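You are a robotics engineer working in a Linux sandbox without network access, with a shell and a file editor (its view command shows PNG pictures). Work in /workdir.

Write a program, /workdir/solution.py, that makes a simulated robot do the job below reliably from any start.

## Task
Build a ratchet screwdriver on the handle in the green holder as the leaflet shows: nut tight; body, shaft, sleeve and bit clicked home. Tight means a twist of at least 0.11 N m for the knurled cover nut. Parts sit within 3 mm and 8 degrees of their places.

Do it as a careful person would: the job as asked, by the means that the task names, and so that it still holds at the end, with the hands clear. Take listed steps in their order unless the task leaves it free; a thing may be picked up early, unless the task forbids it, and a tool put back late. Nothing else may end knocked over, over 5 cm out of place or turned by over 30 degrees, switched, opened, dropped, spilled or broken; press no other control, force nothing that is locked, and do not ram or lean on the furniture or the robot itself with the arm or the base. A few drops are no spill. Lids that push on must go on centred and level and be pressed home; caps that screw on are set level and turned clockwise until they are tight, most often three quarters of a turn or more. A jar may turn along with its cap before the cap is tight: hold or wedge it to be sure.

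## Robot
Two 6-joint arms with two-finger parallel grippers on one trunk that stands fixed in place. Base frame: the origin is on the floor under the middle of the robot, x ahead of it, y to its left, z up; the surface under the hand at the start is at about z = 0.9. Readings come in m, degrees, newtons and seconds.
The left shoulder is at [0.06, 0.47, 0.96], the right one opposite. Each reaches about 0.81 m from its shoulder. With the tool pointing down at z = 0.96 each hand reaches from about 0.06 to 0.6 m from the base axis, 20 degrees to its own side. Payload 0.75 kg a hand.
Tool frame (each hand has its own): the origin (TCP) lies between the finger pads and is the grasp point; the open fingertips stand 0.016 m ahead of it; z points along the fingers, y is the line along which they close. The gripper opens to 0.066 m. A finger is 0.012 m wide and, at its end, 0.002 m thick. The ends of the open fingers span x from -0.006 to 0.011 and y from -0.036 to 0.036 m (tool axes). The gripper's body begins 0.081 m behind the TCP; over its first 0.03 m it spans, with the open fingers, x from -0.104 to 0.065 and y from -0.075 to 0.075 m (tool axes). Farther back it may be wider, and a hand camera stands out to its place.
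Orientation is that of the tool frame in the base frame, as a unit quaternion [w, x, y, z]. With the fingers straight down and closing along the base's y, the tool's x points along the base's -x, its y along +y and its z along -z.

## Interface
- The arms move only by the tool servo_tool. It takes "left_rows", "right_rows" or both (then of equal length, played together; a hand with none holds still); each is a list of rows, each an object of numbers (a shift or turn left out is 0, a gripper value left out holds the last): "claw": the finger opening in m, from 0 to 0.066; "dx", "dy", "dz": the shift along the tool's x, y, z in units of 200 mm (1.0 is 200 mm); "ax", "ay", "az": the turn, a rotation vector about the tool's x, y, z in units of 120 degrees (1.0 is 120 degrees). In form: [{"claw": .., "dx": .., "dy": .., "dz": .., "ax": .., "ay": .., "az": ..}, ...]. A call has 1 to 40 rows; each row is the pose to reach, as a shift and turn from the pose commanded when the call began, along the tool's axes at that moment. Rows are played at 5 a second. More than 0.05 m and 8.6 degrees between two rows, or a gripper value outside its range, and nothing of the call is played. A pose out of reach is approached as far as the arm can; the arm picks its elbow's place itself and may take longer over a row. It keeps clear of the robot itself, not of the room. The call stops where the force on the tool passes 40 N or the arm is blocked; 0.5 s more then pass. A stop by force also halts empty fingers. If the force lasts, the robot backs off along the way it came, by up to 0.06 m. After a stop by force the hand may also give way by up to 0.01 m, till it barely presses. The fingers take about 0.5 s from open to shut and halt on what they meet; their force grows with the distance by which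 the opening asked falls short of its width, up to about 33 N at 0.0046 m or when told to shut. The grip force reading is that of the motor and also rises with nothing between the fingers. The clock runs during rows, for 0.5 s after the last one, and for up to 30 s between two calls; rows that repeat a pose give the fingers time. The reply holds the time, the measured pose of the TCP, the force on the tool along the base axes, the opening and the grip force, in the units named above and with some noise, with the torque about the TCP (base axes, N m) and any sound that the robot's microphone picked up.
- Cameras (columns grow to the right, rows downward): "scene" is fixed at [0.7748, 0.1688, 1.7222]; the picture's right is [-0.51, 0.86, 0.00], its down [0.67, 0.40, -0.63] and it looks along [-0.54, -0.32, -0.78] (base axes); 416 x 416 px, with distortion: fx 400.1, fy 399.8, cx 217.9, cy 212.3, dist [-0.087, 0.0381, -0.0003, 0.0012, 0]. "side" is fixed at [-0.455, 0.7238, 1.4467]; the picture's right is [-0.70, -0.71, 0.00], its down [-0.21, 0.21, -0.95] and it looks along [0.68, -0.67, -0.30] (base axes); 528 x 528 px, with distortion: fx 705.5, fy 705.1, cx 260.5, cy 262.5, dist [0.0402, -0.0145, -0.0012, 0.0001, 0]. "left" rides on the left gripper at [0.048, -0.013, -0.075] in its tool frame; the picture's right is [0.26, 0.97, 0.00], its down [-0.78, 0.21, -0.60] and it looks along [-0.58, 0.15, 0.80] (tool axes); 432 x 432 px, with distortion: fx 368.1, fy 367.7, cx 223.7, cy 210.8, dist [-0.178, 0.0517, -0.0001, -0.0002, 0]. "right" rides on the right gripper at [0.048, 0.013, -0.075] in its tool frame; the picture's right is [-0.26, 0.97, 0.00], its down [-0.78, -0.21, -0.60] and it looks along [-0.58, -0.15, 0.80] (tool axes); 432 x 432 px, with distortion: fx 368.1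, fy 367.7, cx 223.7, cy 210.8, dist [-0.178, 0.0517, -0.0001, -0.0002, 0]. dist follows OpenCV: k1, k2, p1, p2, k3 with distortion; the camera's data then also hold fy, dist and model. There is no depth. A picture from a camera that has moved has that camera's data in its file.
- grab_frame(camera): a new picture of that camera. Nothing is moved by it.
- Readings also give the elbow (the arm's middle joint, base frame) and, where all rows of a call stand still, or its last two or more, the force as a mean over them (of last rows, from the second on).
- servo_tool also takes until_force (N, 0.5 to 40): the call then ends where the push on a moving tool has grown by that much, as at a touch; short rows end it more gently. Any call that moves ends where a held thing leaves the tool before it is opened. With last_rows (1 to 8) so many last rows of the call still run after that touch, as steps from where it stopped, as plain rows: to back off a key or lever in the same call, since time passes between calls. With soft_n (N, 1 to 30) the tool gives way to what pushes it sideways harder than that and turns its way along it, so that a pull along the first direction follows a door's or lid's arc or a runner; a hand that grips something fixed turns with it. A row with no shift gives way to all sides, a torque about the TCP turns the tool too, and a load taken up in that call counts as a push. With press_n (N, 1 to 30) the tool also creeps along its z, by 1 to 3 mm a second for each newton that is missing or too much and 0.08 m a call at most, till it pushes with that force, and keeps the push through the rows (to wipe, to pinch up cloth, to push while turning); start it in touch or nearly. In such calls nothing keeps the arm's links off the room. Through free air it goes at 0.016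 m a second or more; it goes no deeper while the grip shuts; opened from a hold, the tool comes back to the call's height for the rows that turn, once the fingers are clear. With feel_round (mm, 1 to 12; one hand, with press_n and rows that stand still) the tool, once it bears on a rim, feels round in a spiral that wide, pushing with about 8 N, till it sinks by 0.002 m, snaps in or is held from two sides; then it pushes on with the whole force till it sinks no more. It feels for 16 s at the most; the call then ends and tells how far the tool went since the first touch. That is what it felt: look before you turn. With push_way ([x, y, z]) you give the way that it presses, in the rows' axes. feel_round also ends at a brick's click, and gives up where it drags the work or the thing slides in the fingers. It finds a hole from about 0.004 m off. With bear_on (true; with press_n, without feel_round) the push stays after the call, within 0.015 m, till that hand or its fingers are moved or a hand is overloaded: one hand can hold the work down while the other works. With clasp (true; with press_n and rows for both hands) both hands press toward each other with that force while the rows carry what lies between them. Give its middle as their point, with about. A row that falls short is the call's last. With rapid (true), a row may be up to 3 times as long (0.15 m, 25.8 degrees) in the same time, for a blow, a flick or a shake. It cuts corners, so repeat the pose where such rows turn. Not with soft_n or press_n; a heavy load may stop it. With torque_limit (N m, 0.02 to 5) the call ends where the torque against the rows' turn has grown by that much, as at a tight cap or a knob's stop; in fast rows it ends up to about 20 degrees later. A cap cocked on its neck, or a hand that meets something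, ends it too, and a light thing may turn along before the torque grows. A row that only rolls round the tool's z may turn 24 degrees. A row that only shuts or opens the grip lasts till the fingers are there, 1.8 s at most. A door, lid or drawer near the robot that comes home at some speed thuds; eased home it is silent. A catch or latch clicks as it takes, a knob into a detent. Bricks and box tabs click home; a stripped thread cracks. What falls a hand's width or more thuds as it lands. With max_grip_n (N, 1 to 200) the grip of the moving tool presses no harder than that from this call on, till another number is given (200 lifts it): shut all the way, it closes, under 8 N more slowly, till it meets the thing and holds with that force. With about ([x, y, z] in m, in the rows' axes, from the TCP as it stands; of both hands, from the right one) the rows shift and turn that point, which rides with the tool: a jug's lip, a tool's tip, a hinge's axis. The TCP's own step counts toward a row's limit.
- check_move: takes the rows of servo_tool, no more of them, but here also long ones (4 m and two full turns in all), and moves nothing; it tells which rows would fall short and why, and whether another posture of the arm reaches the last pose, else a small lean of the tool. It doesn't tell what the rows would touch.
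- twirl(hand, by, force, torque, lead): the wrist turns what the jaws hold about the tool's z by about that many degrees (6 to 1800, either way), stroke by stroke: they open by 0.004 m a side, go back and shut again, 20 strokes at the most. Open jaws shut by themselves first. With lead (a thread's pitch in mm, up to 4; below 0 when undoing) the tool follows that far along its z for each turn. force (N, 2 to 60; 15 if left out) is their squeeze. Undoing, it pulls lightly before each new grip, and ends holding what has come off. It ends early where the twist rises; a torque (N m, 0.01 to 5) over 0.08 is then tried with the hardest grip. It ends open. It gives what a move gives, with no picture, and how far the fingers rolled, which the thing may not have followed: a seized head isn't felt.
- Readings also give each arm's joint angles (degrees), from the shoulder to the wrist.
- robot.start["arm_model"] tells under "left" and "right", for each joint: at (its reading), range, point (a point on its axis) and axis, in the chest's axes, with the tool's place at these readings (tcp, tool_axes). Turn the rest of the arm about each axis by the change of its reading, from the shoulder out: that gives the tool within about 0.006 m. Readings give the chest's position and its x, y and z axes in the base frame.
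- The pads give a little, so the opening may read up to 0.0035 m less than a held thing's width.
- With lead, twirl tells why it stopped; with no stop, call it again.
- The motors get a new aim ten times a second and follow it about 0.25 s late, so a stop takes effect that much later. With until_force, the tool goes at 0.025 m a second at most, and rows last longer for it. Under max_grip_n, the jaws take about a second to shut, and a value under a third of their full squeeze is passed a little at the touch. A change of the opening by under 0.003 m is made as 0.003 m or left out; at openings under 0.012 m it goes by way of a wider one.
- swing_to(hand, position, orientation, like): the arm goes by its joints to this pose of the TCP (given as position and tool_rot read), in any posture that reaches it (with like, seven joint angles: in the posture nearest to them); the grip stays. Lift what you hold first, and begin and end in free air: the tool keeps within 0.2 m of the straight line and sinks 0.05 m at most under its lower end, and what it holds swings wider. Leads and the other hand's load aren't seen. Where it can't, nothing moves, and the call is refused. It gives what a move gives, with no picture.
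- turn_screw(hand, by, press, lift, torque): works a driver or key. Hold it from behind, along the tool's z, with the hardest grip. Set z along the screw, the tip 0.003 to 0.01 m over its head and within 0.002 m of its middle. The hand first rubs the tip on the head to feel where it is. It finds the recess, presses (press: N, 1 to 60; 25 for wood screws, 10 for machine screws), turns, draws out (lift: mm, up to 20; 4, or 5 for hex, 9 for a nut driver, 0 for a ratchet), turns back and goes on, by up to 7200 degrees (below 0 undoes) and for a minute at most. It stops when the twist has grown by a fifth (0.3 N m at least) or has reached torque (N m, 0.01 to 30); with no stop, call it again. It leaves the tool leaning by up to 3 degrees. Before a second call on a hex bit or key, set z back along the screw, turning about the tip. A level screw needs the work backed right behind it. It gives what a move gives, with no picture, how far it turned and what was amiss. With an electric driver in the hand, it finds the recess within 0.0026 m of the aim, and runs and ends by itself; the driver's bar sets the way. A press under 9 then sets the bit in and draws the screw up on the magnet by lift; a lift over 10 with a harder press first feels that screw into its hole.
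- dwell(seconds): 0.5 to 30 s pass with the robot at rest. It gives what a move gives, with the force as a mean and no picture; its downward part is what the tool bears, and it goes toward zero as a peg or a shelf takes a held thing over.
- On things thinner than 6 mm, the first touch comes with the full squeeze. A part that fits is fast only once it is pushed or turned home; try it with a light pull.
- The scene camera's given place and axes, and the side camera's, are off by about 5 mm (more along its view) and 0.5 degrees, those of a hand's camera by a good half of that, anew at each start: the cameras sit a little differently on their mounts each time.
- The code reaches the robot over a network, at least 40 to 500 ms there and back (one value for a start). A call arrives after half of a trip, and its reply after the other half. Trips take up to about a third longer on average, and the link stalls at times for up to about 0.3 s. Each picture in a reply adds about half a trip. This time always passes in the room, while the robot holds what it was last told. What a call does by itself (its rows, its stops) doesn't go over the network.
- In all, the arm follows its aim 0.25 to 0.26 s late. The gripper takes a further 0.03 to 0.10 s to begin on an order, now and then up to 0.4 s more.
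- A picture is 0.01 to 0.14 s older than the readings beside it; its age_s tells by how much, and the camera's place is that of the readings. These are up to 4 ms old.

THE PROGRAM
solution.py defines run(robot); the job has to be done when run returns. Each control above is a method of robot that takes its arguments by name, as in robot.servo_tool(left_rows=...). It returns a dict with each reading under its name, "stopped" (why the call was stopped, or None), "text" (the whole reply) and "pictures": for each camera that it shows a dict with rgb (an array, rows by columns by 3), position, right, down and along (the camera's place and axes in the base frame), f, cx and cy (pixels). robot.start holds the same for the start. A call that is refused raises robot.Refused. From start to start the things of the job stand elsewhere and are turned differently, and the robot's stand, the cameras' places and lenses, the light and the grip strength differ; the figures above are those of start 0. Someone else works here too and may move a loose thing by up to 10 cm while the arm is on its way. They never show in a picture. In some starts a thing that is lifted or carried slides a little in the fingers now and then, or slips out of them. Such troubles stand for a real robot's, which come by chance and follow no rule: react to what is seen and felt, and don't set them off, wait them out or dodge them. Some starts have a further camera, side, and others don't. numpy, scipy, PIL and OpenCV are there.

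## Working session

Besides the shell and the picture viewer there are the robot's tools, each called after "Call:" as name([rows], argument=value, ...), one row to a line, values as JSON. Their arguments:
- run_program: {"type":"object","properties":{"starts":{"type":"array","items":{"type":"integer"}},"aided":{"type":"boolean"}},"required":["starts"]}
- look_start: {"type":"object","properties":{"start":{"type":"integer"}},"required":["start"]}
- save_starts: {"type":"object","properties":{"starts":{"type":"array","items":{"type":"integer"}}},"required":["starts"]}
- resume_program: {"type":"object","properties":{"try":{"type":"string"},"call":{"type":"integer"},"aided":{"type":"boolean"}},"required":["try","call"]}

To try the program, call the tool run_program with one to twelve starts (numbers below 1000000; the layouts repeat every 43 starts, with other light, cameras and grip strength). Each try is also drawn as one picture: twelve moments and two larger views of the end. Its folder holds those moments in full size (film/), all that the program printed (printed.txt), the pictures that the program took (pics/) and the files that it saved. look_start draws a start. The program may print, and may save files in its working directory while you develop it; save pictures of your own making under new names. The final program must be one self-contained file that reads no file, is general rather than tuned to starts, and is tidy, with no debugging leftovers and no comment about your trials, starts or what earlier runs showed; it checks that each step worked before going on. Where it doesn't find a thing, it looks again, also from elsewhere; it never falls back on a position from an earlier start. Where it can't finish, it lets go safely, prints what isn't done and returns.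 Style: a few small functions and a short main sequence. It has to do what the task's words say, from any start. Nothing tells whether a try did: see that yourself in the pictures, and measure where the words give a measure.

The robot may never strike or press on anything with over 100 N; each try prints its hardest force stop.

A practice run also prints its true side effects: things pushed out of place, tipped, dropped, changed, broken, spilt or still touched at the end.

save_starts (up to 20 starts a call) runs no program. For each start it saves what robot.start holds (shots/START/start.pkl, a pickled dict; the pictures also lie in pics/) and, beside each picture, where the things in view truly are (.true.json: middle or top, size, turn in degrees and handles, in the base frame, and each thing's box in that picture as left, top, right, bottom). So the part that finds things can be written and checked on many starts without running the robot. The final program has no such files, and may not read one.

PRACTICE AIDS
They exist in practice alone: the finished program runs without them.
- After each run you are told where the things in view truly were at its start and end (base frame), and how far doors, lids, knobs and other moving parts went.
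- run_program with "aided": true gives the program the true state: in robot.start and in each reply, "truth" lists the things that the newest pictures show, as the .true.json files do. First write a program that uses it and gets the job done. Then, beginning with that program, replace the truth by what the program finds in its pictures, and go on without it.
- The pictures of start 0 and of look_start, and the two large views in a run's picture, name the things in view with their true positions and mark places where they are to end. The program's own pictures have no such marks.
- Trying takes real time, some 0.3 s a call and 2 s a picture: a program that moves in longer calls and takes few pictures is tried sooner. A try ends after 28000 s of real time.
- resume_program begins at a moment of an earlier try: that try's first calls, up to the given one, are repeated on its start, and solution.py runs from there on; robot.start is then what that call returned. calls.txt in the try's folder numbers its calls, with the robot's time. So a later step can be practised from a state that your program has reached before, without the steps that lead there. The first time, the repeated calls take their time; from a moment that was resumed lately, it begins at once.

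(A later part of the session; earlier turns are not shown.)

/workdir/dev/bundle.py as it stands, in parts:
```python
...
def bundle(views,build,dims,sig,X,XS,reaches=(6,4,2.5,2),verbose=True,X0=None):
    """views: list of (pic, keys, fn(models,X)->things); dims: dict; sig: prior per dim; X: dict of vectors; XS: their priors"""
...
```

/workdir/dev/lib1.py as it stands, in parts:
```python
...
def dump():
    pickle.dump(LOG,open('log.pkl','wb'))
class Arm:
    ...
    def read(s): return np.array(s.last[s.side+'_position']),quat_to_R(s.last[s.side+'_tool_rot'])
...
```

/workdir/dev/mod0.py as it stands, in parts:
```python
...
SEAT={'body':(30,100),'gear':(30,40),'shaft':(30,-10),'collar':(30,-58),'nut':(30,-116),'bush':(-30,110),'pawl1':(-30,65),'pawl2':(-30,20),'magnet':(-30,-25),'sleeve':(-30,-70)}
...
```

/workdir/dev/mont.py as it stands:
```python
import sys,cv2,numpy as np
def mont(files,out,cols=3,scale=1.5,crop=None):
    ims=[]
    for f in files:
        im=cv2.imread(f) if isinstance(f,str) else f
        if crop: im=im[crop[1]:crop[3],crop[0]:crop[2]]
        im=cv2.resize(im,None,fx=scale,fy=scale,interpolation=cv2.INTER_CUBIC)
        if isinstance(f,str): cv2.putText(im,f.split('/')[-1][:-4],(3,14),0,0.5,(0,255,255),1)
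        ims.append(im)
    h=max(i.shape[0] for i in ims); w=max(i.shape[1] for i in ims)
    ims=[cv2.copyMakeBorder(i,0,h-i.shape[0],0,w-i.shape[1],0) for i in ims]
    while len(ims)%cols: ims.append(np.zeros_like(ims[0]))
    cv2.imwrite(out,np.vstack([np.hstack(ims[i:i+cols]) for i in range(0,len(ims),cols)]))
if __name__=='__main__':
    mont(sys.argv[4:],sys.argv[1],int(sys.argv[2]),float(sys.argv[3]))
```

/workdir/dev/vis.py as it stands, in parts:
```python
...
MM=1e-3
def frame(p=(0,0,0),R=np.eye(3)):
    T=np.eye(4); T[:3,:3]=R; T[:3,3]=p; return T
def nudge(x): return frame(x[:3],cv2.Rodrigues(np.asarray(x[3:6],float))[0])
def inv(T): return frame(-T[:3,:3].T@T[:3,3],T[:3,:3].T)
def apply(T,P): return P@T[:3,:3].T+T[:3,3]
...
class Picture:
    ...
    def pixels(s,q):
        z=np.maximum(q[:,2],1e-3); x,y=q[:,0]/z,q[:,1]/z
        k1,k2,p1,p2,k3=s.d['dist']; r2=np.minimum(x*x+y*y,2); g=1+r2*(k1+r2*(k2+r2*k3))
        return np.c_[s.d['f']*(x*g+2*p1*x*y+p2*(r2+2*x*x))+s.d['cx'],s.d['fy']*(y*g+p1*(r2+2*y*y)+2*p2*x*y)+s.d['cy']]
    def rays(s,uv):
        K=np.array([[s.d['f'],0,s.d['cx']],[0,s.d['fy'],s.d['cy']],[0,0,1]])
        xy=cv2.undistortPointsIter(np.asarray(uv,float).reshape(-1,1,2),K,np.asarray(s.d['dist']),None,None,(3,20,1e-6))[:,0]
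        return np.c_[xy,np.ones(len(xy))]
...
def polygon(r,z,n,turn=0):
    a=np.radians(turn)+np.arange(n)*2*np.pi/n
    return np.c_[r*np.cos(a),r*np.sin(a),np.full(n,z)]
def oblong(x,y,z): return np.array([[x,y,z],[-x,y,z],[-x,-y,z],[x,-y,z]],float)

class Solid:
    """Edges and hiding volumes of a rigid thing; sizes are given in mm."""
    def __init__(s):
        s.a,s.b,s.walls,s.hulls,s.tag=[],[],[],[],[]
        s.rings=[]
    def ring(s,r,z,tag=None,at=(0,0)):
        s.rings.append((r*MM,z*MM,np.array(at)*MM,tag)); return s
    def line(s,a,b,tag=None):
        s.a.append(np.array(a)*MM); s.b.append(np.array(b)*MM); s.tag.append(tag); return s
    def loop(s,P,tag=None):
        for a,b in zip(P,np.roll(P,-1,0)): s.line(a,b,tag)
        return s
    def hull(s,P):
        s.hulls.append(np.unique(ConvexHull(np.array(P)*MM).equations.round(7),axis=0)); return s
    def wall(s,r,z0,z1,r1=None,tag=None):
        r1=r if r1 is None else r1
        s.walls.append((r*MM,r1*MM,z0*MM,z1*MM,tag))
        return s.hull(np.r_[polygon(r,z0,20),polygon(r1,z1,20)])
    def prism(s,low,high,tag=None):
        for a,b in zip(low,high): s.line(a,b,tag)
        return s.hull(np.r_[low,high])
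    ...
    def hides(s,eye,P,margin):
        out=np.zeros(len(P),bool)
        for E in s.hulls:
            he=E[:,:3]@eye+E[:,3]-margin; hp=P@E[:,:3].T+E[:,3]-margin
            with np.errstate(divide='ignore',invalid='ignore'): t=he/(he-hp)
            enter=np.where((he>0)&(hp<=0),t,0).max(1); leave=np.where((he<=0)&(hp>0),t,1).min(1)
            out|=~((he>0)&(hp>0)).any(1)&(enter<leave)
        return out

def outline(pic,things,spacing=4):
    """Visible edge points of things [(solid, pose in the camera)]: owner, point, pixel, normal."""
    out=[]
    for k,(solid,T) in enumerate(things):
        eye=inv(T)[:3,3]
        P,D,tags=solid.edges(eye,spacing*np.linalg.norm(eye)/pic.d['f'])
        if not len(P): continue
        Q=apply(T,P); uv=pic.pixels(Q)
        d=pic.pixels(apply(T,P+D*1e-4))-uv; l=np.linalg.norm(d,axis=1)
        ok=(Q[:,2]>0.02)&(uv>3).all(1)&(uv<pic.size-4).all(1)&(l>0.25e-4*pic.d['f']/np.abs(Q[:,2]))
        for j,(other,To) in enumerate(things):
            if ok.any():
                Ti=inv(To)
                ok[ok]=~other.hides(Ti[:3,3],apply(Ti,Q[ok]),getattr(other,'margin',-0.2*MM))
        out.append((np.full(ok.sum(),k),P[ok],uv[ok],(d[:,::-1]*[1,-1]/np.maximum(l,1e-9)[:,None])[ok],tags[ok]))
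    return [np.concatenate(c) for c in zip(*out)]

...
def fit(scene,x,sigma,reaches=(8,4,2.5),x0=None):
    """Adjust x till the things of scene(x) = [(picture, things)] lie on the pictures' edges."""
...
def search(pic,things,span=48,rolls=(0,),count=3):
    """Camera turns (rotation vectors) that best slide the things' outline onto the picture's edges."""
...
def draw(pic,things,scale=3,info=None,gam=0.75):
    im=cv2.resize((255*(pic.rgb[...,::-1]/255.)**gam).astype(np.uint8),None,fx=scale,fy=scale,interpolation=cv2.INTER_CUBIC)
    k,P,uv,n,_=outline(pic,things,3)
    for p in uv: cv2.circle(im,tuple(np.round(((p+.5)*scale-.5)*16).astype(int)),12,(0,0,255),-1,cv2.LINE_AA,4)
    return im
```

View /workdir/v/a.png

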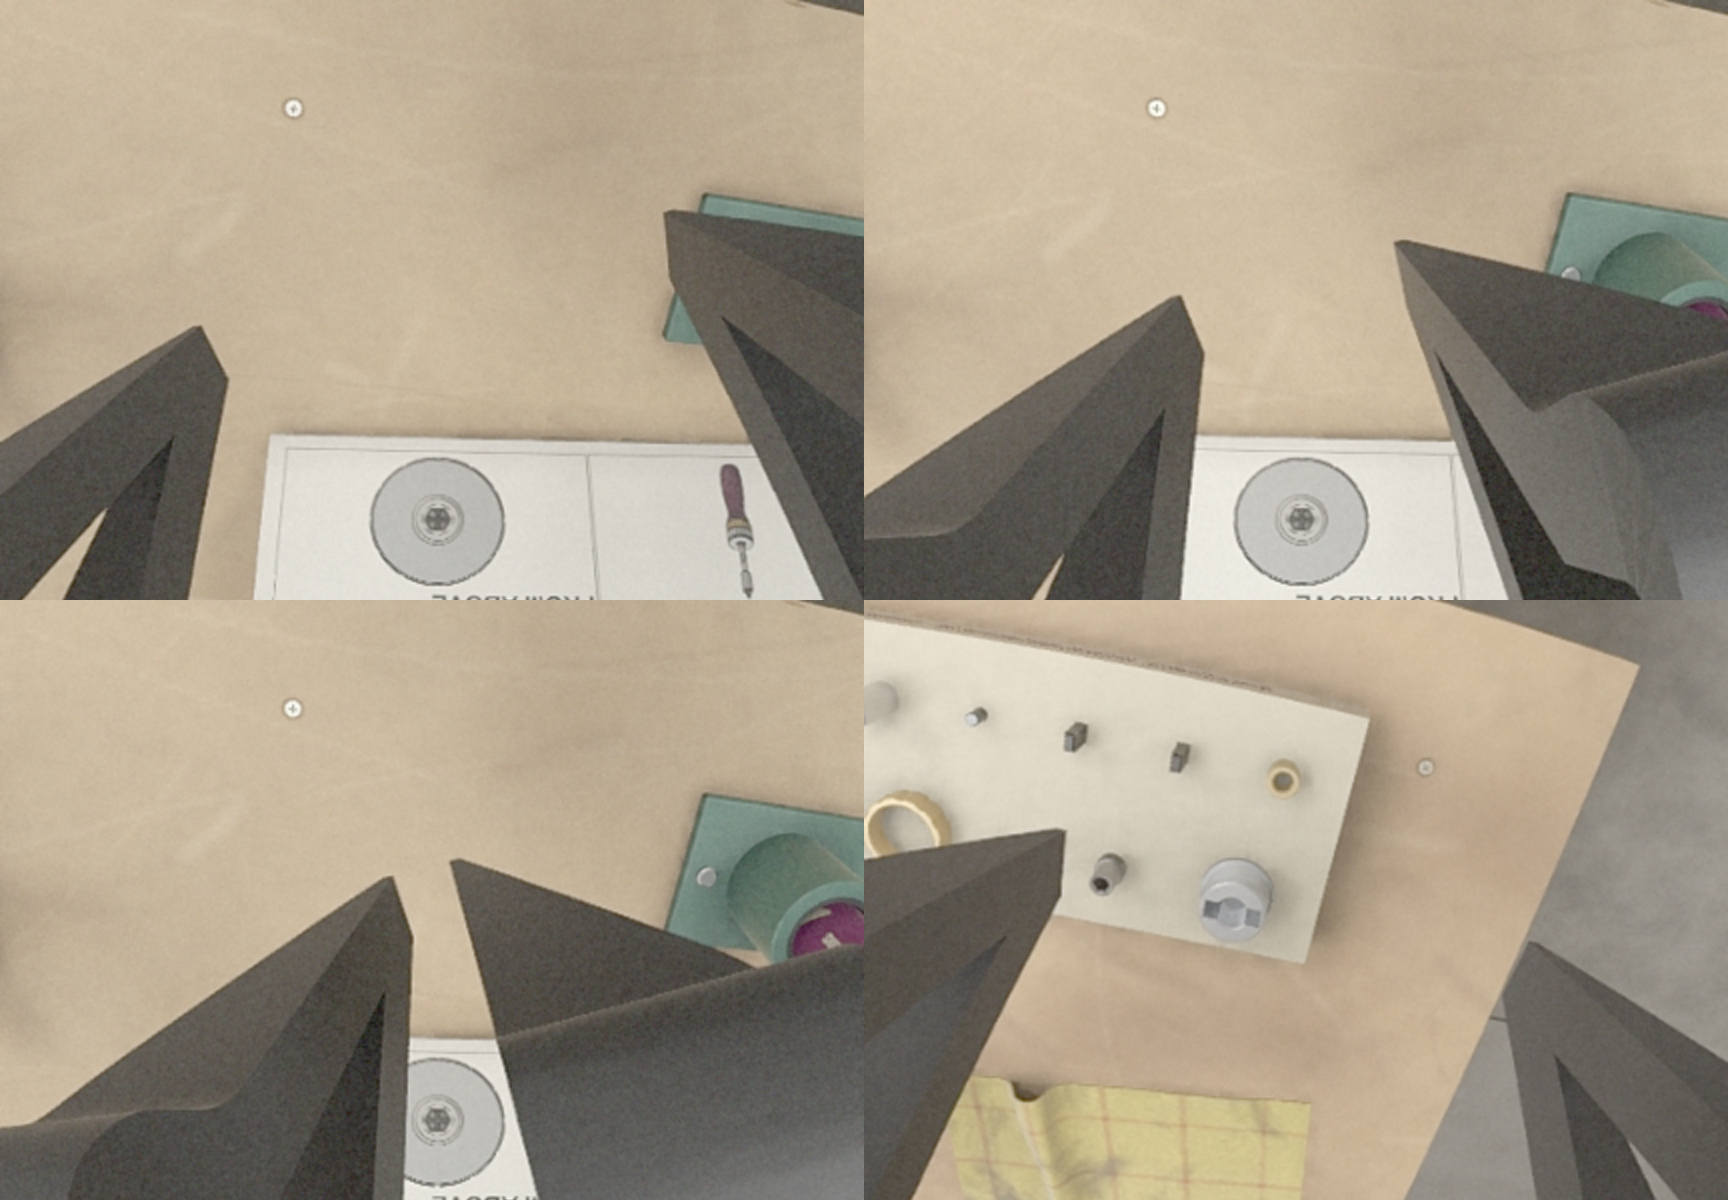

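```bash
cd /workdir/dev; sed -i "s/getattr(other,'margin',-0.2\*MM))/-0.2*MM if j==k else getattr(other,'margin',-0.2*MM))/" vis.py; cat > t4.py <<'E'
import pickle
from mod0 import *
from mont import mont
F=pickle.load(open('fits.pkl','rb'))
ims=[]
for n,h,half in (('body',14,24),('gear',12,16),('shaft',50,18),('collar',7,26),('nut',10,26),('bush',6,12),('pawl1',10,13),('magnet',5,10),('sleeve',17,20)):
    c=[]
    for f in F:
        if f['sc']<0.45: continue
        pic=Picture(f['pic']); q=apply(inv(f['cam'])@f['TB'],np.array([[*SEAT[n],h]])*MM); uv=pic.pixels(q)[0]; r=half*MM/q[0,2]*368
        if q[0,2]>0.05 and uv[0]>r*.8 and uv[0]<432-r*.8 and uv[1]>r*.8 and uv[1]<330 and (uv[1]<140 or 130+r*.5<uv[0]<320-r*.5): c.append((q[0,2],f['s'],uv,r,pic))
    c.sort(key=lambda a:a[0])
    for s in (3,9):
        z,_,uv,r,pic=[a for a in c if a[1]==s][0]
        k=170/r; M=np.array([[k,0,170-k*uv[0]],[0,k,170-k*uv[1]]])
        ims.append(cv2.warpAffine((255*(pic.rgb[...,::-1]/255.)**.8).astype(np.uint8),M,(340,340),flags=cv2.INTER_CUBIC))
mont(ims,'../v/a.png',6,0.85)
E
python t4.py
```

```text
(no output)
```

View /workdir/v/a.png

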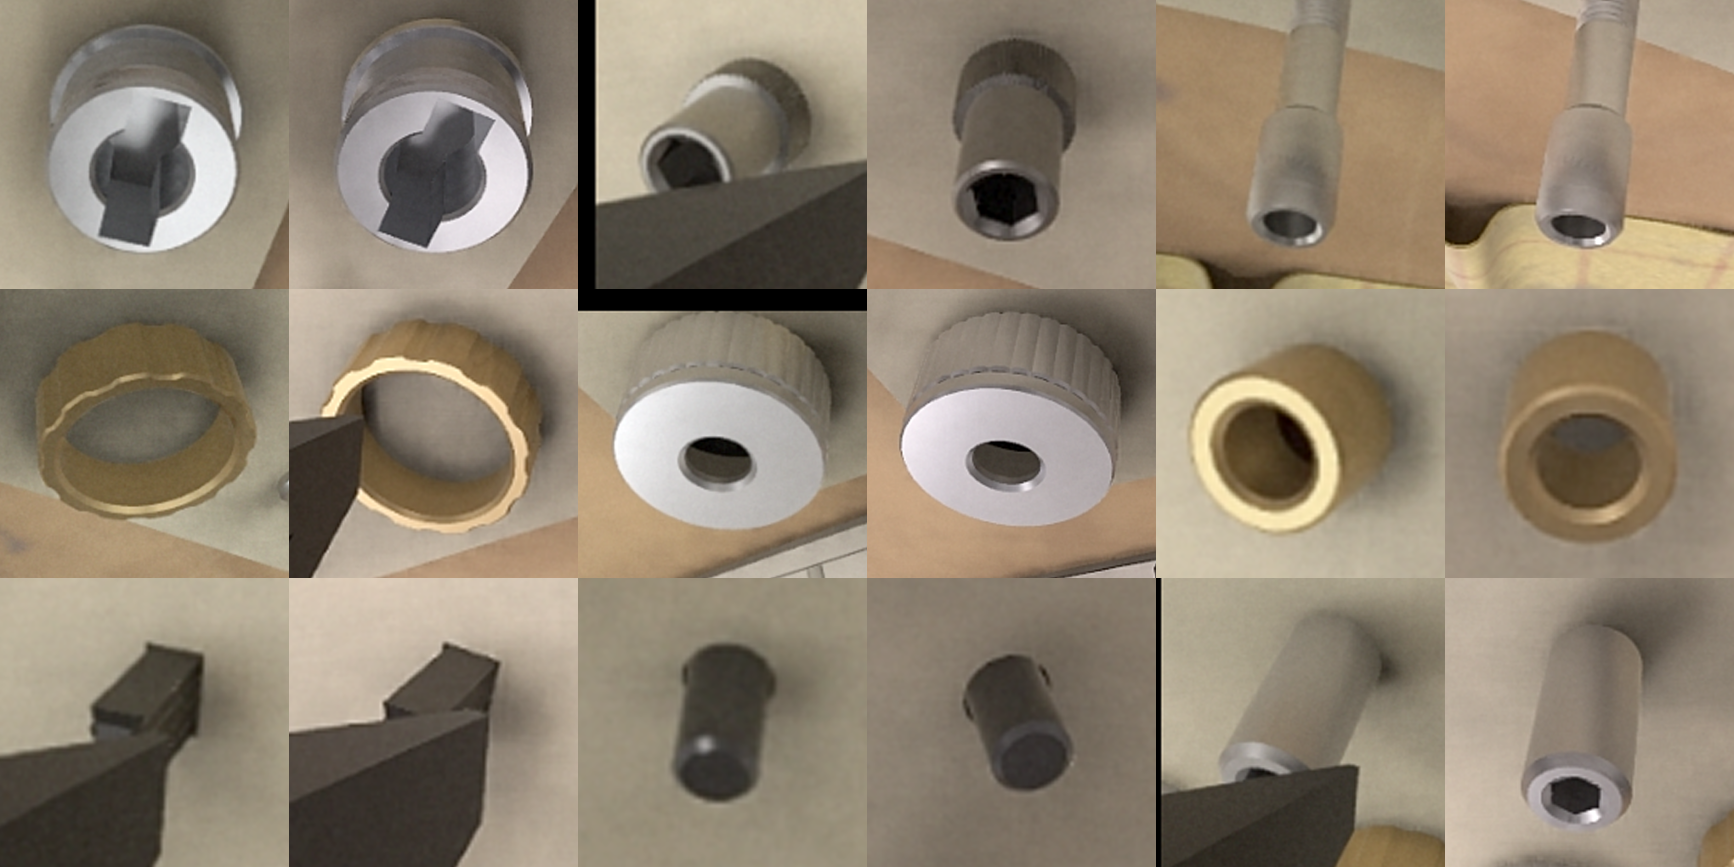

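```bash
cd /workdir/dev; python - <<'E'
s=open('vis.py').read()
s=s.replace("        s.rings=[]\n","        s.rings=[]; s.voids=[]\n")
s=s.replace("    def wall(s,r,z0","""    def void(s,P):
        s.voids.append((np.unique(ConvexHull(P[:,:2]*MM).equations.round(7),axis=0),P[0,2]*MM)); return s
    def wall(s,r,z0""")
s=s.replace("""(enter<leave)
        return out""","""(enter<leave)
        for E,z in s.voids:
            mouth=P+(eye-P)*((z-P[:,2])/(eye[2]-P[:,2]))[:,None]
            out&=~((P[:,2]<z)&((P[:,:2]@E[:,:2].T+E[:,2]).max(1)<0.1*MM)&((mouth[:,:2]@E[:,:2].T+E[:,2]).max(1)<0))
        return out""")
open('vis.py','w').write(s)
E
cat > mod1.py <<'E'
from vis import *
SEAT={'body':(30,100,-20),'gear':(30,40,-9),'shaft':(30,-10,-12),'collar':(30,-58,0),'nut':(30,-116,0),'bush':(-30,110,0),'pawl1':(-30,65,-9),'pawl2':(-30,20,-9),'magnet':(-30,-25,-4),'sleeve':(-30,-70,0)}
def hexa(af,z,turn=0): return polygon(af/np.sqrt(3),z,6,turn)
def arc(r,z,a0,a1,n=5):
    a=np.radians(np.linspace(a0,a1,n)); return np.c_[r*np.cos(a),r*np.sin(a),np.full(n,z)]
DIMS=dict(b_rf=17.4,b_hf=23,b_r=15.4,b_rt=14.6,b_h=44,b_rc=8.1,b_rb=7.3,b_sw=4.3,b_sl=13.4,
 g_r=7,g_h1=17,g_rn=5.5,g_h=31,g_rt=5.0,g_af=6.7,g_hc=30.2,
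 s_rf=5.5,s_hf=14.5,s_r=4,s_hc=59,s_rc=5.4,s_rt=4.4,s_rb=3.3,s_h=74,s_hb=73,
 c_r=19.2,c_h=13,c_rc=16.6,c_ri=15.8,c_hc=12.2,
 n_r=19.2,n_hk=15,n_rt=18.4,n_h=18,n_rc=6.8,n_ri=6,n_hc=17.2,
 u_r=7,u_h=12,u_rc=5,u_ri=4.2,u_hc=11.3,u_rt=6.7,
 p_x=4,p_y=2.5,p_h=26.6,m_r=3,m_h=13.5,
 v_r=7.5,v_h1=29,v_rt=6.4,v_h=30,v_af=6.7,v_hc=29.2,
 B_x=62,B_y=140,B_r=3.7,
 h_r=17,h_rd=16,h_z=114,h_afc=14.6,h_af=12.5,h_hc=114,h_rn=12.5,k_r=20,k_ri=15,k_h=50,k_x=35,k_y=35,k_t=5)
def build(d):
    g=type('D',(),d); M={}
    s=M['body']=Solid().wall(g.b_rf,20,g.b_hf,tag='b_wf').wall(g.b_r,g.b_hf,g.b_h-.8,tag='b_w').hull(polygon(g.b_rt,g.b_h,20).tolist()+[[0,0,30]]).ring(g.b_rf,20,'b_f0').ring(g.b_rf,g.b_hf,'b_f1').ring(g.b_rt,g.b_h,'b_top').ring(g.b_r,g.b_h-.8,'b_top2')
    for k in (1,-1):
        y=np.sqrt(g.b_rc**2-g.b_sw**2); P=np.array([[g.b_sw,y,g.b_h],[g.b_sw,g.b_sl,g.b_h],[-g.b_sw,g.b_sl,g.b_h],[-g.b_sw,y,g.b_h]])*[k,k,1]
        for a,b in zip(P,P[1:]): s.line(a,b,'b_slot')
        P=arc(g.b_rc,g.b_h,-55,55,12)*[k,k,1]
        for a,b in zip(P,P[1:]): s.line(a,b,'b_cham')
        P=arc(g.b_rb,g.b_h-.8,-50,50,12)*[k,k,1]
        for a,b in zip(P,P[1:]): s.line(a,b,'b_bore')
    s.void(polygon(g.b_rc,g.b_h,20))
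    M['gear']=Solid().wall(g.g_r,9,g.g_h1,tag='g_w').wall(g.g_rn,g.g_h1,g.g_h-.3,tag='g_wn').ring(g.g_r,9,'g_0').ring(g.g_r,g.g_h1,'g_1').ring(g.g_rt,g.g_h,'g_top').loop(hexa(g.g_af,g.g_hc,30),'g_hex').void(polygon(4.8,31,12))
    M['shaft']=Solid().wall(g.s_rf,12,g.s_hf,tag='s_wf').wall(g.s_r,g.s_hf,g.s_hc,tag='s_w').wall(g.s_rc,g.s_hc+1.5,g.s_h-.8,tag='s_wc').ring(g.s_rf,12,'s_0').ring(g.s_r,g.s_hc,'s_neck').ring(g.s_rt,g.s_h,'s_top').ring(g.s_rb,g.s_hb,'s_bore').void(polygon(4.4,74,12))
    M['collar']=Solid().wall(g.c_r,0,g.c_h,tag='c_w').ring(g.c_r,0,'c_0').ring(g.c_r,g.c_h,'c_top').ring(g.c_rc,g.c_h,'c_cham').ring(g.c_ri,g.c_hc,'c_in').ring(g.c_ri,.8,'c_in0').void(polygon(g.c_rc,g.c_h,20))
    M['nut']=Solid().wall(g.n_r,0,g.n_hk,tag='n_w').ring(g.n_r,0,'n_0').ring(g.n_r,g.n_hk,'n_k').ring(g.n_rt,g.n_h,'n_top').ring(g.n_rc,g.n_h,'n_cham').ring(g.n_ri,g.n_hc,'n_in').hull(polygon(g.n_rt,g.n_h,20).tolist()+[[0,0,0]]).void(polygon(g.n_rc,g.n_h,20))
    M['bush']=Solid().wall(g.u_r,0,g.u_h-.3,tag='u_w').ring(g.u_r,0.3,'u_0').ring(g.u_rt,g.u_h,'u_top').ring(g.u_rc,g.u_h,'u_cham').ring(g.u_ri,g.u_hc,'u_in').void(polygon(g.u_rc,g.u_h,20))
    M['pawl1']=M['pawl2']=Solid().prism(oblong(g.p_x,g.p_y,0),oblong(g.p_x,g.p_y,g.p_h),'p_v').loop(oblong(g.p_x,g.p_y,g.p_h),'p_top')
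    M['magnet']=Solid().wall(g.m_r,0,g.m_h,tag='m_w').ring(g.m_r,g.m_h,'m_top')
    M['sleeve']=Solid().wall(g.v_r,0,g.v_h1,tag='v_w').ring(g.v_r,0.3,'v_0').ring(g.v_r,g.v_h1,'v_1').ring(g.v_rt,g.v_h,'v_top').loop(hexa(g.v_af,g.v_hc,30),'v_hex').void(polygon(4.8,30,12))
    M['board']=Solid().loop(oblong(g.B_x,g.B_y,0),'B_top').hull(np.r_[oblong(g.B_x,g.B_y,0),oblong(g.B_x,g.B_y,-25)]).ring(g.B_r,0,'B_hole',(-30,-115))
    M['handle']=Solid().wall(g.h_r,g.h_z-2,g.h_z,tag='h_w').ring(g.h_r,g.h_z,'h_rim').ring(g.h_rd,115,'h_dark').loop(hexa(g.h_afc,115,30),'h_cham').loop(hexa(g.h_af,g.h_hc,30),'h_hex').void(hexa(g.h_afc,115,30)).wall(g.k_r,g.k_t,g.k_h,tag='k_w').ring(g.k_r,g.k_h,'k_top').ring(g.k_r,g.k_t,'k_foot').loop(oblong(g.k_x,g.k_y,g.k_t),'k_plate').hull(np.r_[polygon(14,40,12),polygon(14,112,12)])
    return M
A=np.array([8.8,0,16.15]);B=np.array([-1,-.1,15.9]);C=np.array([18.7,5.66,-36]);D=np.array([-22.95,6,-45]);E=np.array([18.26,23.36,-32]);t=np.array([0,1.58,0])
FING=Solid().line(A,B,'tip').line(A,C,'in+').line(B,D,'in-').line(A+t,E,'out+').hull([A,B,A+t,B+t,C,D,E,[-19,25,-45]]).hull([(x,y,z) for x,z in ((21,-38),(33,-50),(33,-70),(0,-70),(0,-38)) for y in (5,50)]); FING.margin=.8*MM
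HIDE=Solid(); HIDE.hulls=FING.hulls; HIDE.margin=FING.margin
def fingers(T,w,S=HIDE): return [(S,T@frame([0,w/2,0])),(S,T@frame([0,-w/2,0],np.diag([1,-1,1])))]
def board_things(M,T,names=SEAT):
    return [(M['board'],T)]+[(M[n],T@frame(np.array(SEAT[n])*MM)) for n in names]
E
cat > cal_p.py <<'E'
import pickle
from bundle import *
from mod1 import *
from mont import mont
F=pickle.load(open('fits.pkl','rb')); _,MX,NOM=pickle.load(open('cal_f.pkl','rb'))
views=[];X={};XS={}
for i,f in enumerate(F):
    if f['sc']<0.42: continue
    X[i]=np.zeros(6); XS[i]=[.003]*3+[.02]*3
    def fn(M,X,f=f,i=i): return board_things(M,nudge(X[i])@inv(f['cam'])@f['TB'])+fingers(inv(NOM[f['side']]@nudge(MX[f['s'],f['side']])),f['w'])
    views.append((Picture(f['pic']),[i],fn))
print(len(views))
dims=dict(DIMS)
dims,X,sc=bundle(views,build,dims,{},X,XS,(5,3),False)
dims,X,sc=bundle(views,build,dims,{k:.5 for k in dims if k[0] not in 'hk'},X,XS,(3,2.5,2))
print(np.round(sc,2))
pickle.dump((dims,X),open('cal_p.pkl','wb'))
mont([draw(p,fn(build(dims),X),2,gam=.8)[:600] for p,k,fn in (views[3],views[12],views[15],views[24])],'../v/a.png',2,1)
E
time python cal_p.py
```

```text
86
reach 5 score 0.673
reach 3 score 0.586
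reach 3 score 0.641
reach 2.5 score 0.615
reach 2 score 0.622
b_rf=17.27(0.01) b_hf=23.16(0.04) b_r=15.30(0.01) b_rt=14.41(0.01) b_h=43.95(0.03) b_rc=8.27(0.02) b_rb=7.44(0.02) b_sw=4.34(0.03) b_sl=12.85(0.03) g_r=6.95(0.01) g_h1=17.00(0.04) g_rn=5.56(0.02) g_h=31.01(0.04) g_rt=5.14(0.02) g_af=6.61(0.06) g_hc=29.89(0.05) s_rf=5.48(0.03) s_hf=14.50(0.50) s_r=4.02(0.01) s_hc=58.42(0.04) s_rc=5.32(0.02) s_rt=3.82(0.03) s_rb=3.16(0.03) s_h=74.07(0.03) s_hb=73.51(0.03) c_r=19.02(0.01) c_h=12.92(0.02) c_rc=16.62(0.01) c_ri=15.73(0.01) c_hc=11.77(0.02) n_r=19.42(0.01) n_hk=15.02(0.03) n_rt=18.74(0.01) n_h=17.95(0.02) n_rc=7.07(0.02) n_ri=6.10(0.02) n_hc=16.83(0.03) u_r=6.98(0.02) u_h=12.14(0.06) u_rc=4.91(0.03) u_ri=4.32(0.04) u_hc=10.76(0.11) u_rt=6.64(0.02) p_x=4.01(0.02) p_y=2.50(0.01) p_h=25.82(0.05) m_r=2.94(0.02) m_h=13.28(0.05) v_r=7.49(0.01) v_h1=28.45(0.03) v_rt=6.32(0.02) v_h=29.95(0.03) v_af=6.58(0.04) v_hc=29.03(0.04) B_x=62.00(0.01) B_y=140.06(0.02) B_r=3.87(0.03)
  B_hole                       n=  404 like=0.63 rms=0.39
  B_top                        n= 5091 like=0.85 rms=0.19
  b_bore                       n=  482 like=0.75 rms=0.29
  b_cham                       n=  611 like=0.61 rms=0.32
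  b_f0                         n=  796 like=0.53 rms=0.38
  b_f1                         n=  959 like=0.63 rms=0.39
  b_slot                       n=  472 like=0.89 rms=0.17
  b_top                        n= 1256 like=0.68 rms=0.30
  b_top2                       n= 1279 like=0.55 rms=0.37
  b_w                          n=  564 like=0.65 rms=0.29
  b_wf                         n=   73 like=0.49 rms=0.51
  c_0                          n= 1346 like=0.57 rms=0.48
  c_cham                       n= 2604 like=0.70 rms=0.29
  c_in                         n= 1891 like=0.64 rms=0.34
  c_in0                        n=  942 like=0.73 rms=0.32
  c_top                        n= 2916 like=0.50 rms=0.47
  c_w                          n=  602 like=0.40 rms=0.56
  g_0                          n=  552 like=0.51 rms=0.57
  g_1                          n=  722 like=0.62 rms=0.38
  g_hex                        n=  331 like=0.72 rms=0.34
  g_top                        n=  692 like=0.52 rms=0.46
  g_w                          n=  335 like=0.63 rms=0.44
  g_wn                         n=  606 like=0.75 rms=0.26
  m_top                        n=  305 like=0.61 rms=0.36
  m_w                          n=  282 like=0.67 rms=0.34
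  n_0                          n= 1273 like=0.39 rms=0.46
  n_cham                       n=  978 like=0.67 rms=0.34
  n_in                         n=  593 like=0.83 rms=0.27
  n_k                          n= 1461 like=0.43 rms=0.47
  n_top                        n= 2369 like=0.71 rms=0.31
  n_w                          n=  591 like=0.52 rms=0.37
  p_top                        n=  470 like=0.54 rms=0.47
  p_v                          n= 1148 like=0.71 rms=0.34
  s_0                          n=  489 like=0.65 rms=0.30
  s_bore                       n=  468 like=0.47 rms=0.48
  s_neck                       n=  300 like=0.38 rms=0.41
  s_top                        n=  523 like=0.50 rms=0.41
  s_w                          n= 2286 like=0.57 rms=0.35
  s_wc                         n=  592 like=0.64 rms=0.30
  s_wf                         n=  103 like=0.46 rms=0.40
  u_0                          n=  190 like=0.84 rms=0.22
  u_cham                       n=  194 like=0.73 rms=0.27
  u_in                         n=  121 like=0.63 rms=0.43
  u_top                        n=  267 like=0.69 rms=0.34
  u_w                          n=  179 like=0.69 rms=0.35
  v_0                          n=  610 like=0.33 rms=0.44
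  v_1                          n= 1011 like=0.43 rms=0.43
  v_hex                        n=  381 like=0.57 rms=0.39
  v_top                        n=  834 like=0.58 rms=0.32
  v_w                          n= 1265 like=0.47 rms=0.38
[0.59 0.61 0.66 0.64 0.68 0.69 0.68 0.68 0.73 0.72 0.67 0.67 0.66 0.67
 0.63 0.67 0.62 0.67 0.65 0.59 0.79 0.67 0.67 0.64 0.64 0.62 0.53 0.59
 0.64 0.57 0.56 0.65 0.61 0.68 0.67 0.57 0.66 0.68 0.71 0.66 0.68 0.63
 0.61 0.62 0.64 0.58 0.62 0.55 0.46 0.65 0.66 0.63 0.68 0.58 0.56 0.47
 0.59 0.68 0.53 0.59 0.68 0.65 0.71 0.72 0.53 0.71 0.75 0.72 0.69 0.7
 0.67 0.62 0.65 0.67 0.65 0.46 0.44 0.38 0.58 0.36 0.57 0.53 0.56 0.52
 0.52 0.51]
real	1m17.512s
user	1m17.952s
sys	0m0.490s
```

View /workdir/v/a.png

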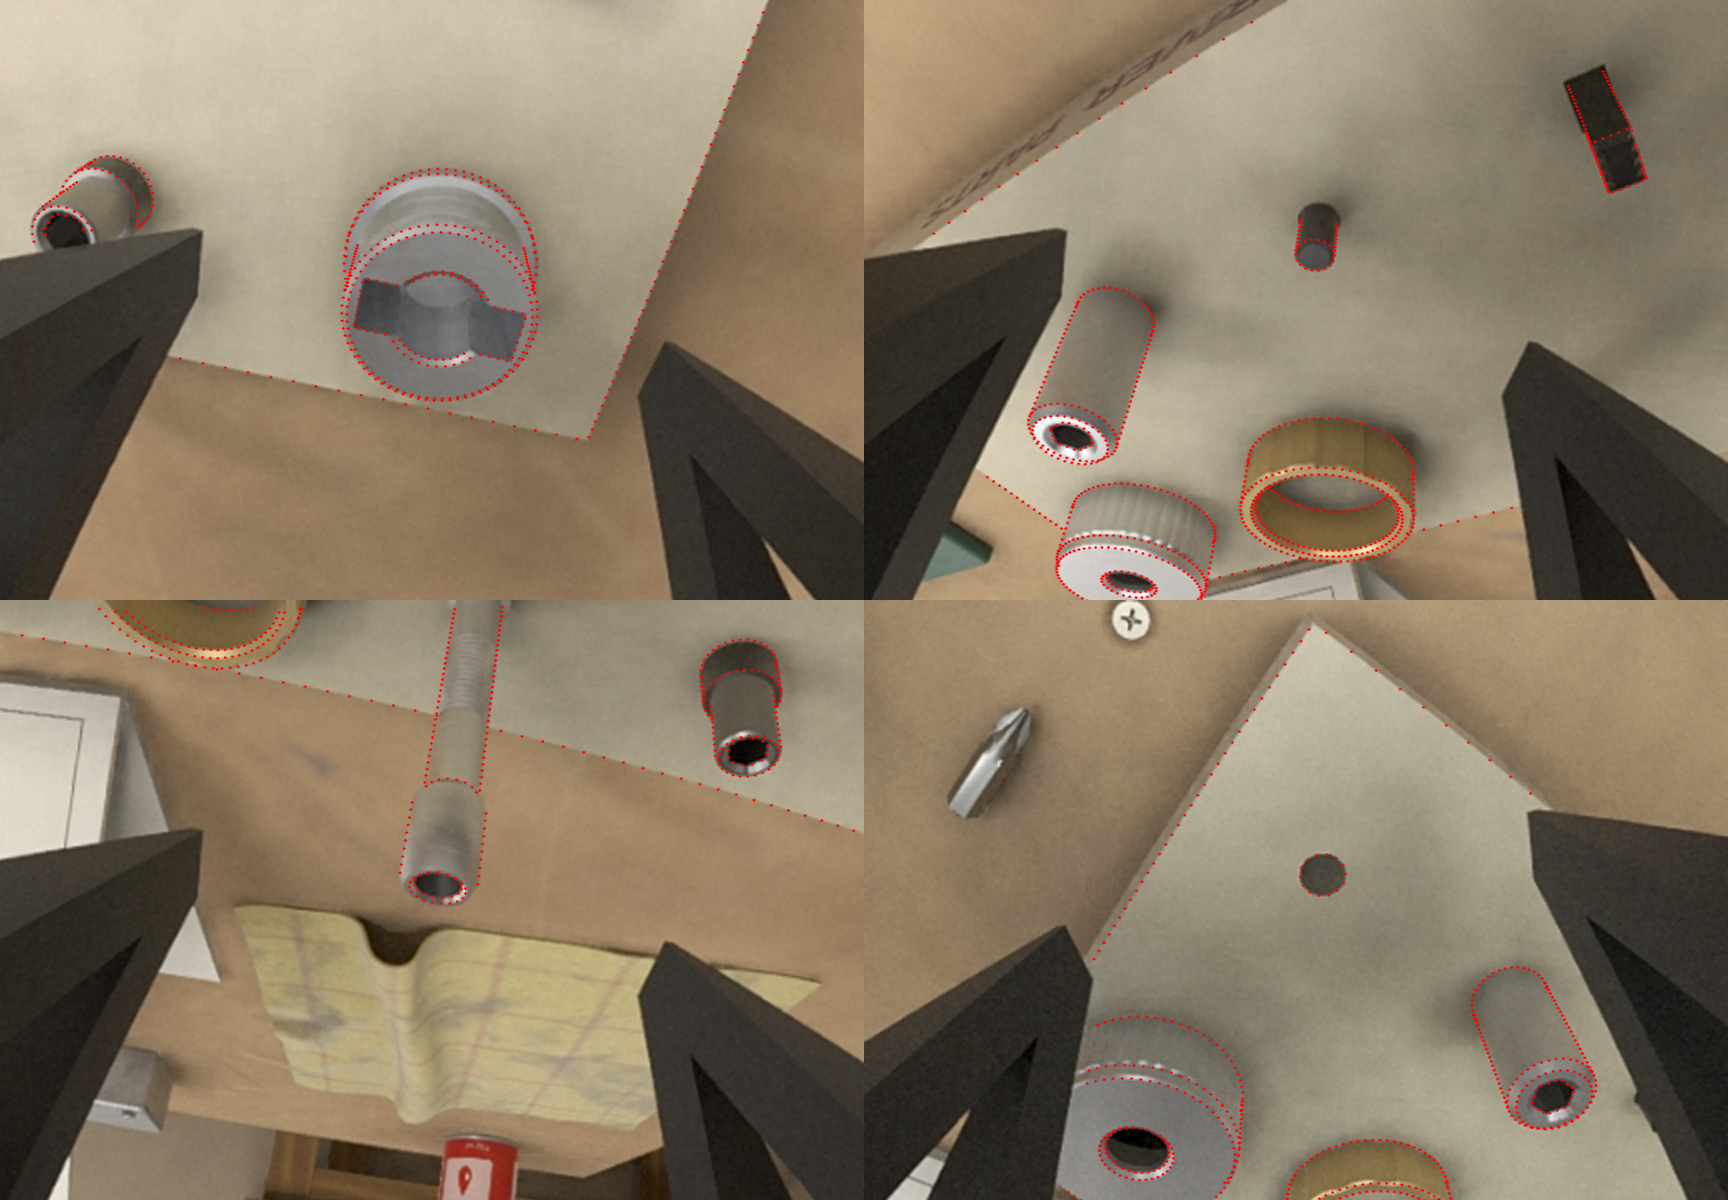

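```bash
cd /workdir/dev; cat > cal_h.py <<'E'
import pickle
from bundle import *
from mod1 import *
from mont import mont
from lib1 import quat_to_R
_,MX,NOM=pickle.load(open('cal_f.pkl','rb'))
dims=dict(DIMS); ims=[]
for s in (3,6,9):
    for tag,r in pickle.load(open(f'../runs/005_start{s}/log.pkl','rb')):
        if tag[0]=='handle':
            pic=Picture(r['pictures']['right'])
            if s!=6: ims.append(pic.rgb[:260,:,::-1].copy())
mont(ims[:16],'../v/a.png',4,1)
E
python cal_h.py
```

```text
(no output)
```

View /workdir/v/a.png

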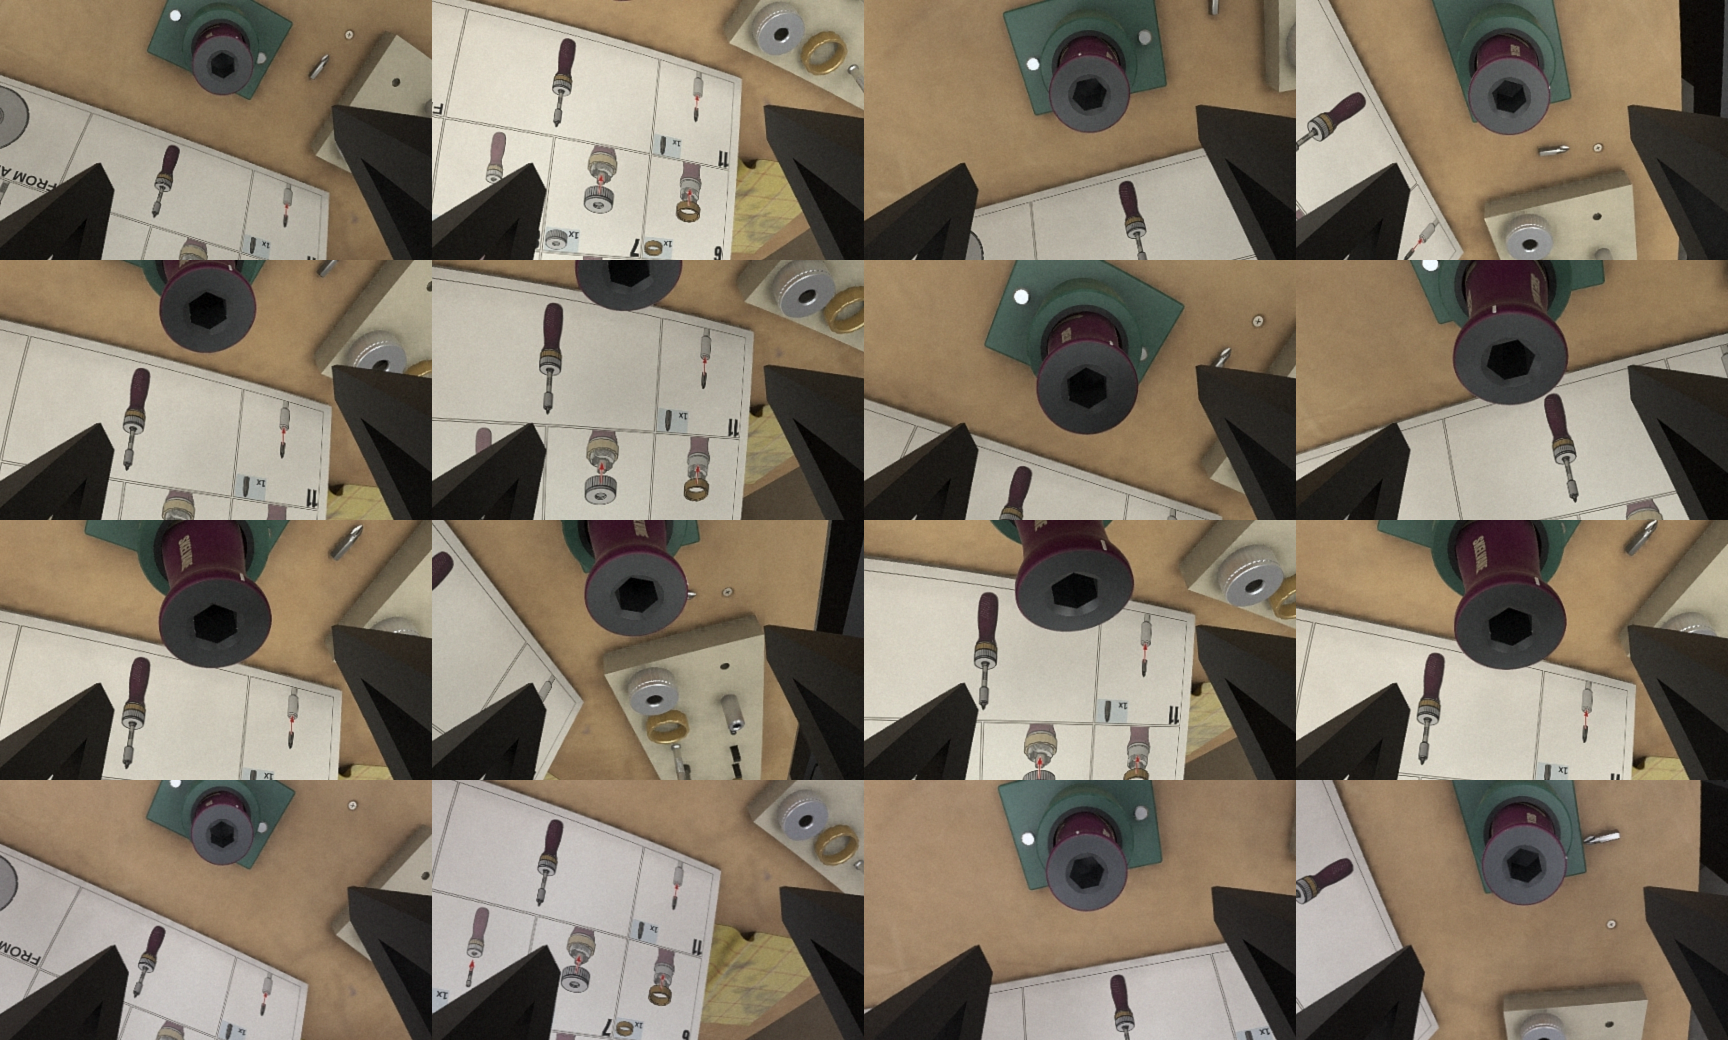

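```bash
cd /workdir/dev; cat > cal_h.py <<'E'
import pickle
from bundle import *
import mod1
from mod1 import *
from mont import mont
from lib1 import quat_to_R
_,MX,NOM=pickle.load(open('cal_f.pkl','rb'))
dims=dict(h_r=17,h_z=114.3,h_rd=16.3,h_afc=15.6,h_af=12.7,h_hc=113.5,k_r=24,k_ri=19,k_h=58,k_x=40,k_y=40,k_t=8,k_b=32,k_br=3.5,k_bh=10,h_z0=109)
def build(d):
    g=type('D',(),d)
    top=Solid().wall(g.h_r,g.h_z0,g.h_z,tag='h_w').ring(g.h_r,g.h_z,'h_rim').ring(g.h_rd,115,'h_dark').loop(hexa(g.h_afc,115,30),'h_cham').loop(hexa(g.h_af,g.h_hc,30),'h_hex').void(hexa(g.h_afc,115,30)).hull(np.r_[polygon(14,40,12),polygon(14,112,12)]).hull(np.r_[polygon(16,115,12),polygon(14,112,12)])
    hold=Solid().wall(g.k_r,g.k_t,g.k_h,tag='k_w').ring(g.k_r,g.k_h,'k_top').ring(g.k_ri,g.k_h,'k_in').ring(g.k_r,g.k_t,'k_foot').loop(oblong(g.k_x,g.k_y,g.k_t),'k_plate').ring(g.k_br,g.k_bh,'k_bolt',(0,g.k_b)).ring(g.k_br,g.k_bh,'k_bolt',(0,-g.k_b))
    return top,hold
M=build(dims); views=[];X={};XS={}
for s in (3,6,9):
    for tag,r in pickle.load(open(f'../runs/005_start{s}/log.pkl','rb')):
        if tag[0]=='handle' and tag[1:] not in((.14,40,25),(.08,40,35)):
            pic=Picture(r['pictures']['right']); H=[t for t in r['truth'] if 'handle' in t['name']]
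            if H: Hc=H[0]['centre']
            T0=inv(pic.read)@frame([Hc[0],Hc[1],.9]); fg=fingers(inv(NOM['right']@nudge(MX[s,'right'])),.066)
            best=[]
            for sc,turn in search(pic,[(M[0],T0)]+fg):
                x,info=fit(lambda x:[(pic,[(M[0],nudge(x)@T0)]+fg)],np.r_[0,0,0,turn],[.005]*3+[.03]*3,(12,8,4,2.5),x0=np.zeros(6)); best.append((info['score'].mean(),x))
            sc,x=max(best,key=lambda b:b[0]); T=nudge(x)@T0
            if not views:
                C=inv(T); d=pic.rays([(148,52),(250,99),(292,23),(175,15),(262,58)])@C[:3,:3].T; print((C[:3,3]+d*((.008-C[2,3])/d[:,2])[:,None])*1000)
            print(s,tag,round(sc,2),(x*[1000,1000,1000,57,57,57]).round(1))
            i=len(views); X[i]=np.zeros(6); XS[i]=[.003]*3+[.03]*3
            views.append((pic,[i],lambda M,X,i=i,T=T,fg=fg:[(m,nudge(X[i])@T) for m in M]+fg))
dims,X,sc=bundle(views,build,dims,{k:2 for k in dims},X,XS,(10,8,6,4,3,2.5,2))
mont([draw(p,fn(build(dims),X),2,gam=.6)[:400] for p,k,fn in (views[0],views[1],views[2],views[5],views[6],views[9])],'../v/a.png',2,1)
E
python cal_h.py
```

```text
[[ 37.67377043 -50.27262221   8.        ]
 [ 38.87783257  44.62253446   8.        ]
 [-32.77253202  45.94693657   8.        ]
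 [  1.44915131 -40.66485759   8.        ]
 [  2.85813516  37.45182485   8.        ]]
3 ('handle', 0.14, 40, 0) 0.55 [-1.   2.8 -2.6 -0.6 -0.4 -0.1]
3 ('handle', 0.08, 0, 0) 0.54 [ 1.   0.3 -2.9 -0.9 -0.2  0. ]
3 ('handle', 0.08, 90, 0) 0.58 [-0.9  0.3 -2.2 -0.6 -1.2 -0.5]
3 ('handle', 0.08, 40, 20) 0.56 [ 1.2 -0.2 -2.5 -1.3 -0.6 -0.6]
3 ('handle', 0.05, 40, 0) 0.57 [ 0.8 -0.9 -1.2 -1.2 -0.6 -0.6]
3 ('handle', 0.05, 0, 20) 0.59 [ 2.2 -3.8 -4.5 -2.7  0.1  0.2]
3 ('handle', 0.05, 40, 20) 0.57 [ 3.7  2.2 -0.3  0.4 -1.3 -1.5]
3 ('handle', 0.05, 90, 20) 0.6 [ 0.8 -0.8 -0.2  0.2 -1.3 -1.4]
3 ('handle', 0.05, 40, 35) 0.59 [ 2.9 -0.6 -2.1 -1.2 -0.3 -1. ]
3 ('handle', 0.035, 40, 20) 0.58 [ 3.   1.7 -0.3  0.1 -1.1 -1.4]
6 ('handle', 0.14, 40, 0) 0.57 [-0.9  2.3 -9.2  0.4 -0.3 -0.3]
6 ('handle', 0.08, 0, 0) 0.6 [ 0.1  0.4 -8.3 -0.8 -0.2 -0.7]
6 ('handle', 0.08, 90, 0) 0.59 [ 0.4 -1.5 -9.8  0.2  0.1 -0.3]
6 ('handle', 0.08, 40, 20) 0.62 [ 0.7  0.9 -6.6  0.3 -0.5 -1.2]
6 ('handle', 0.05, 40, 0) 0.61 [-0.  -1.6 -7.4 -0.8 -0.1 -1.3]
6 ('handle', 0.05, 0, 20) 0.6 [ 1.5 -0.5 -5.9 -1.4 -0.2 -1.6]
6 ('handle', 0.05, 40, 20) 0.55 [ 2.3  2.8 -5.1  1.6 -0.7 -2.2]
6 ('handle', 0.05, 90, 20) 0.64 [ 1.3 -1.7 -7.5  0.6  0.4 -1. ]
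6 ('handle', 0.05, 40, 35) 0.62 [ 1.6 -2.  -5.9 -0.3  0.3 -2.5]
6 ('handle', 0.035, 40, 20) 0.53 [ 2.9  1.5 -4.9  1.2 -1.1 -2.2]
9 ('handle', 0.14, 40, 0) 0.56 [-0.8  1.9 -5.8  0.3 -0.4  0.1]
9 ('handle', 0.08, 0, 0) 0.57 [ 0.4  1.7 -3.5 -0.4 -0.8 -0. ]
9 ('handle', 0.08, 90, 0) 0.61 [ 1.2 -1.4 -5.8  0.2 -0.   0.3]
9 ('handle', 0.08, 40, 20) 0.61 [ 0.8 -0.1 -3.1  0.3 -0.5  0.2]
9 ('handle', 0.05, 40, 0) 0.59 [ 0.1 -1.4 -2.7 -0.4 -0.4 -0.4]
9 ('handle', 0.05, 0, 20) 0.57 [ 2.  -0.5 -1.1 -1.  -1.  -0.3]
9 ('handle', 0.05, 40, 20) 0.55 [ 2.   2.6 -0.9  1.9 -0.8 -0.2]
9 ('handle', 0.05, 90, 20) 0.61 [ 1.9 -1.1 -3.5  0.8  0.3  1. ]
9 ('handle', 0.05, 40, 35) 0.58 [ 1.6 -0.3 -1.4  1.  -0.3  0.3]
9 ('handle', 0.035, 40, 20) 0.54 [ 2.4  2.  -0.8  1.7 -1.  -0.7]
reach 10 score 0.741
reach 8 score 0.722
reach 6 score 0.691
reach 4 score 0.631
reach 3 score 0.575
reach 2.5 score 0.55
reach 2 score 0.555
h_r=16.69(0.07) h_z=114.99(0.03) h_rd=16.68(0.07) h_afc=16.98(0.08) h_af=12.88(0.06) h_hc=113.56(0.05) k_r=19.82(0.08) k_ri=17.06(0.07) k_h=65.61(0.28) k_x=36.44(0.16) k_y=41.63(0.19) k_t=12.45(0.65) k_b=32.29(0.18) k_br=3.72(0.07) k_bh=14.17(0.74) h_z0=109.00(2.00)
  h_cham                       n=  594 like=0.23 rms=0.59
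  h_dark                       n= 1196 like=0.68 rms=0.38
  h_hex                        n=  444 like=0.77 rms=0.35
  h_rim                        n= 1198 like=0.68 rms=0.38
  h_w                          n=  108 like=0.37 rms=0.62
  k_bolt                       n=  192 like=0.34 rms=0.48
  k_foot                       n=  188 like=0.15 rms=0.57
  k_in                         n=  376 like=0.48 rms=0.44
  k_plate                      n=  985 like=0.57 rms=0.32
  k_top                        n=  491 like=0.48 rms=0.40
  k_w                          n=   60 like=0.42 rms=0.48
```

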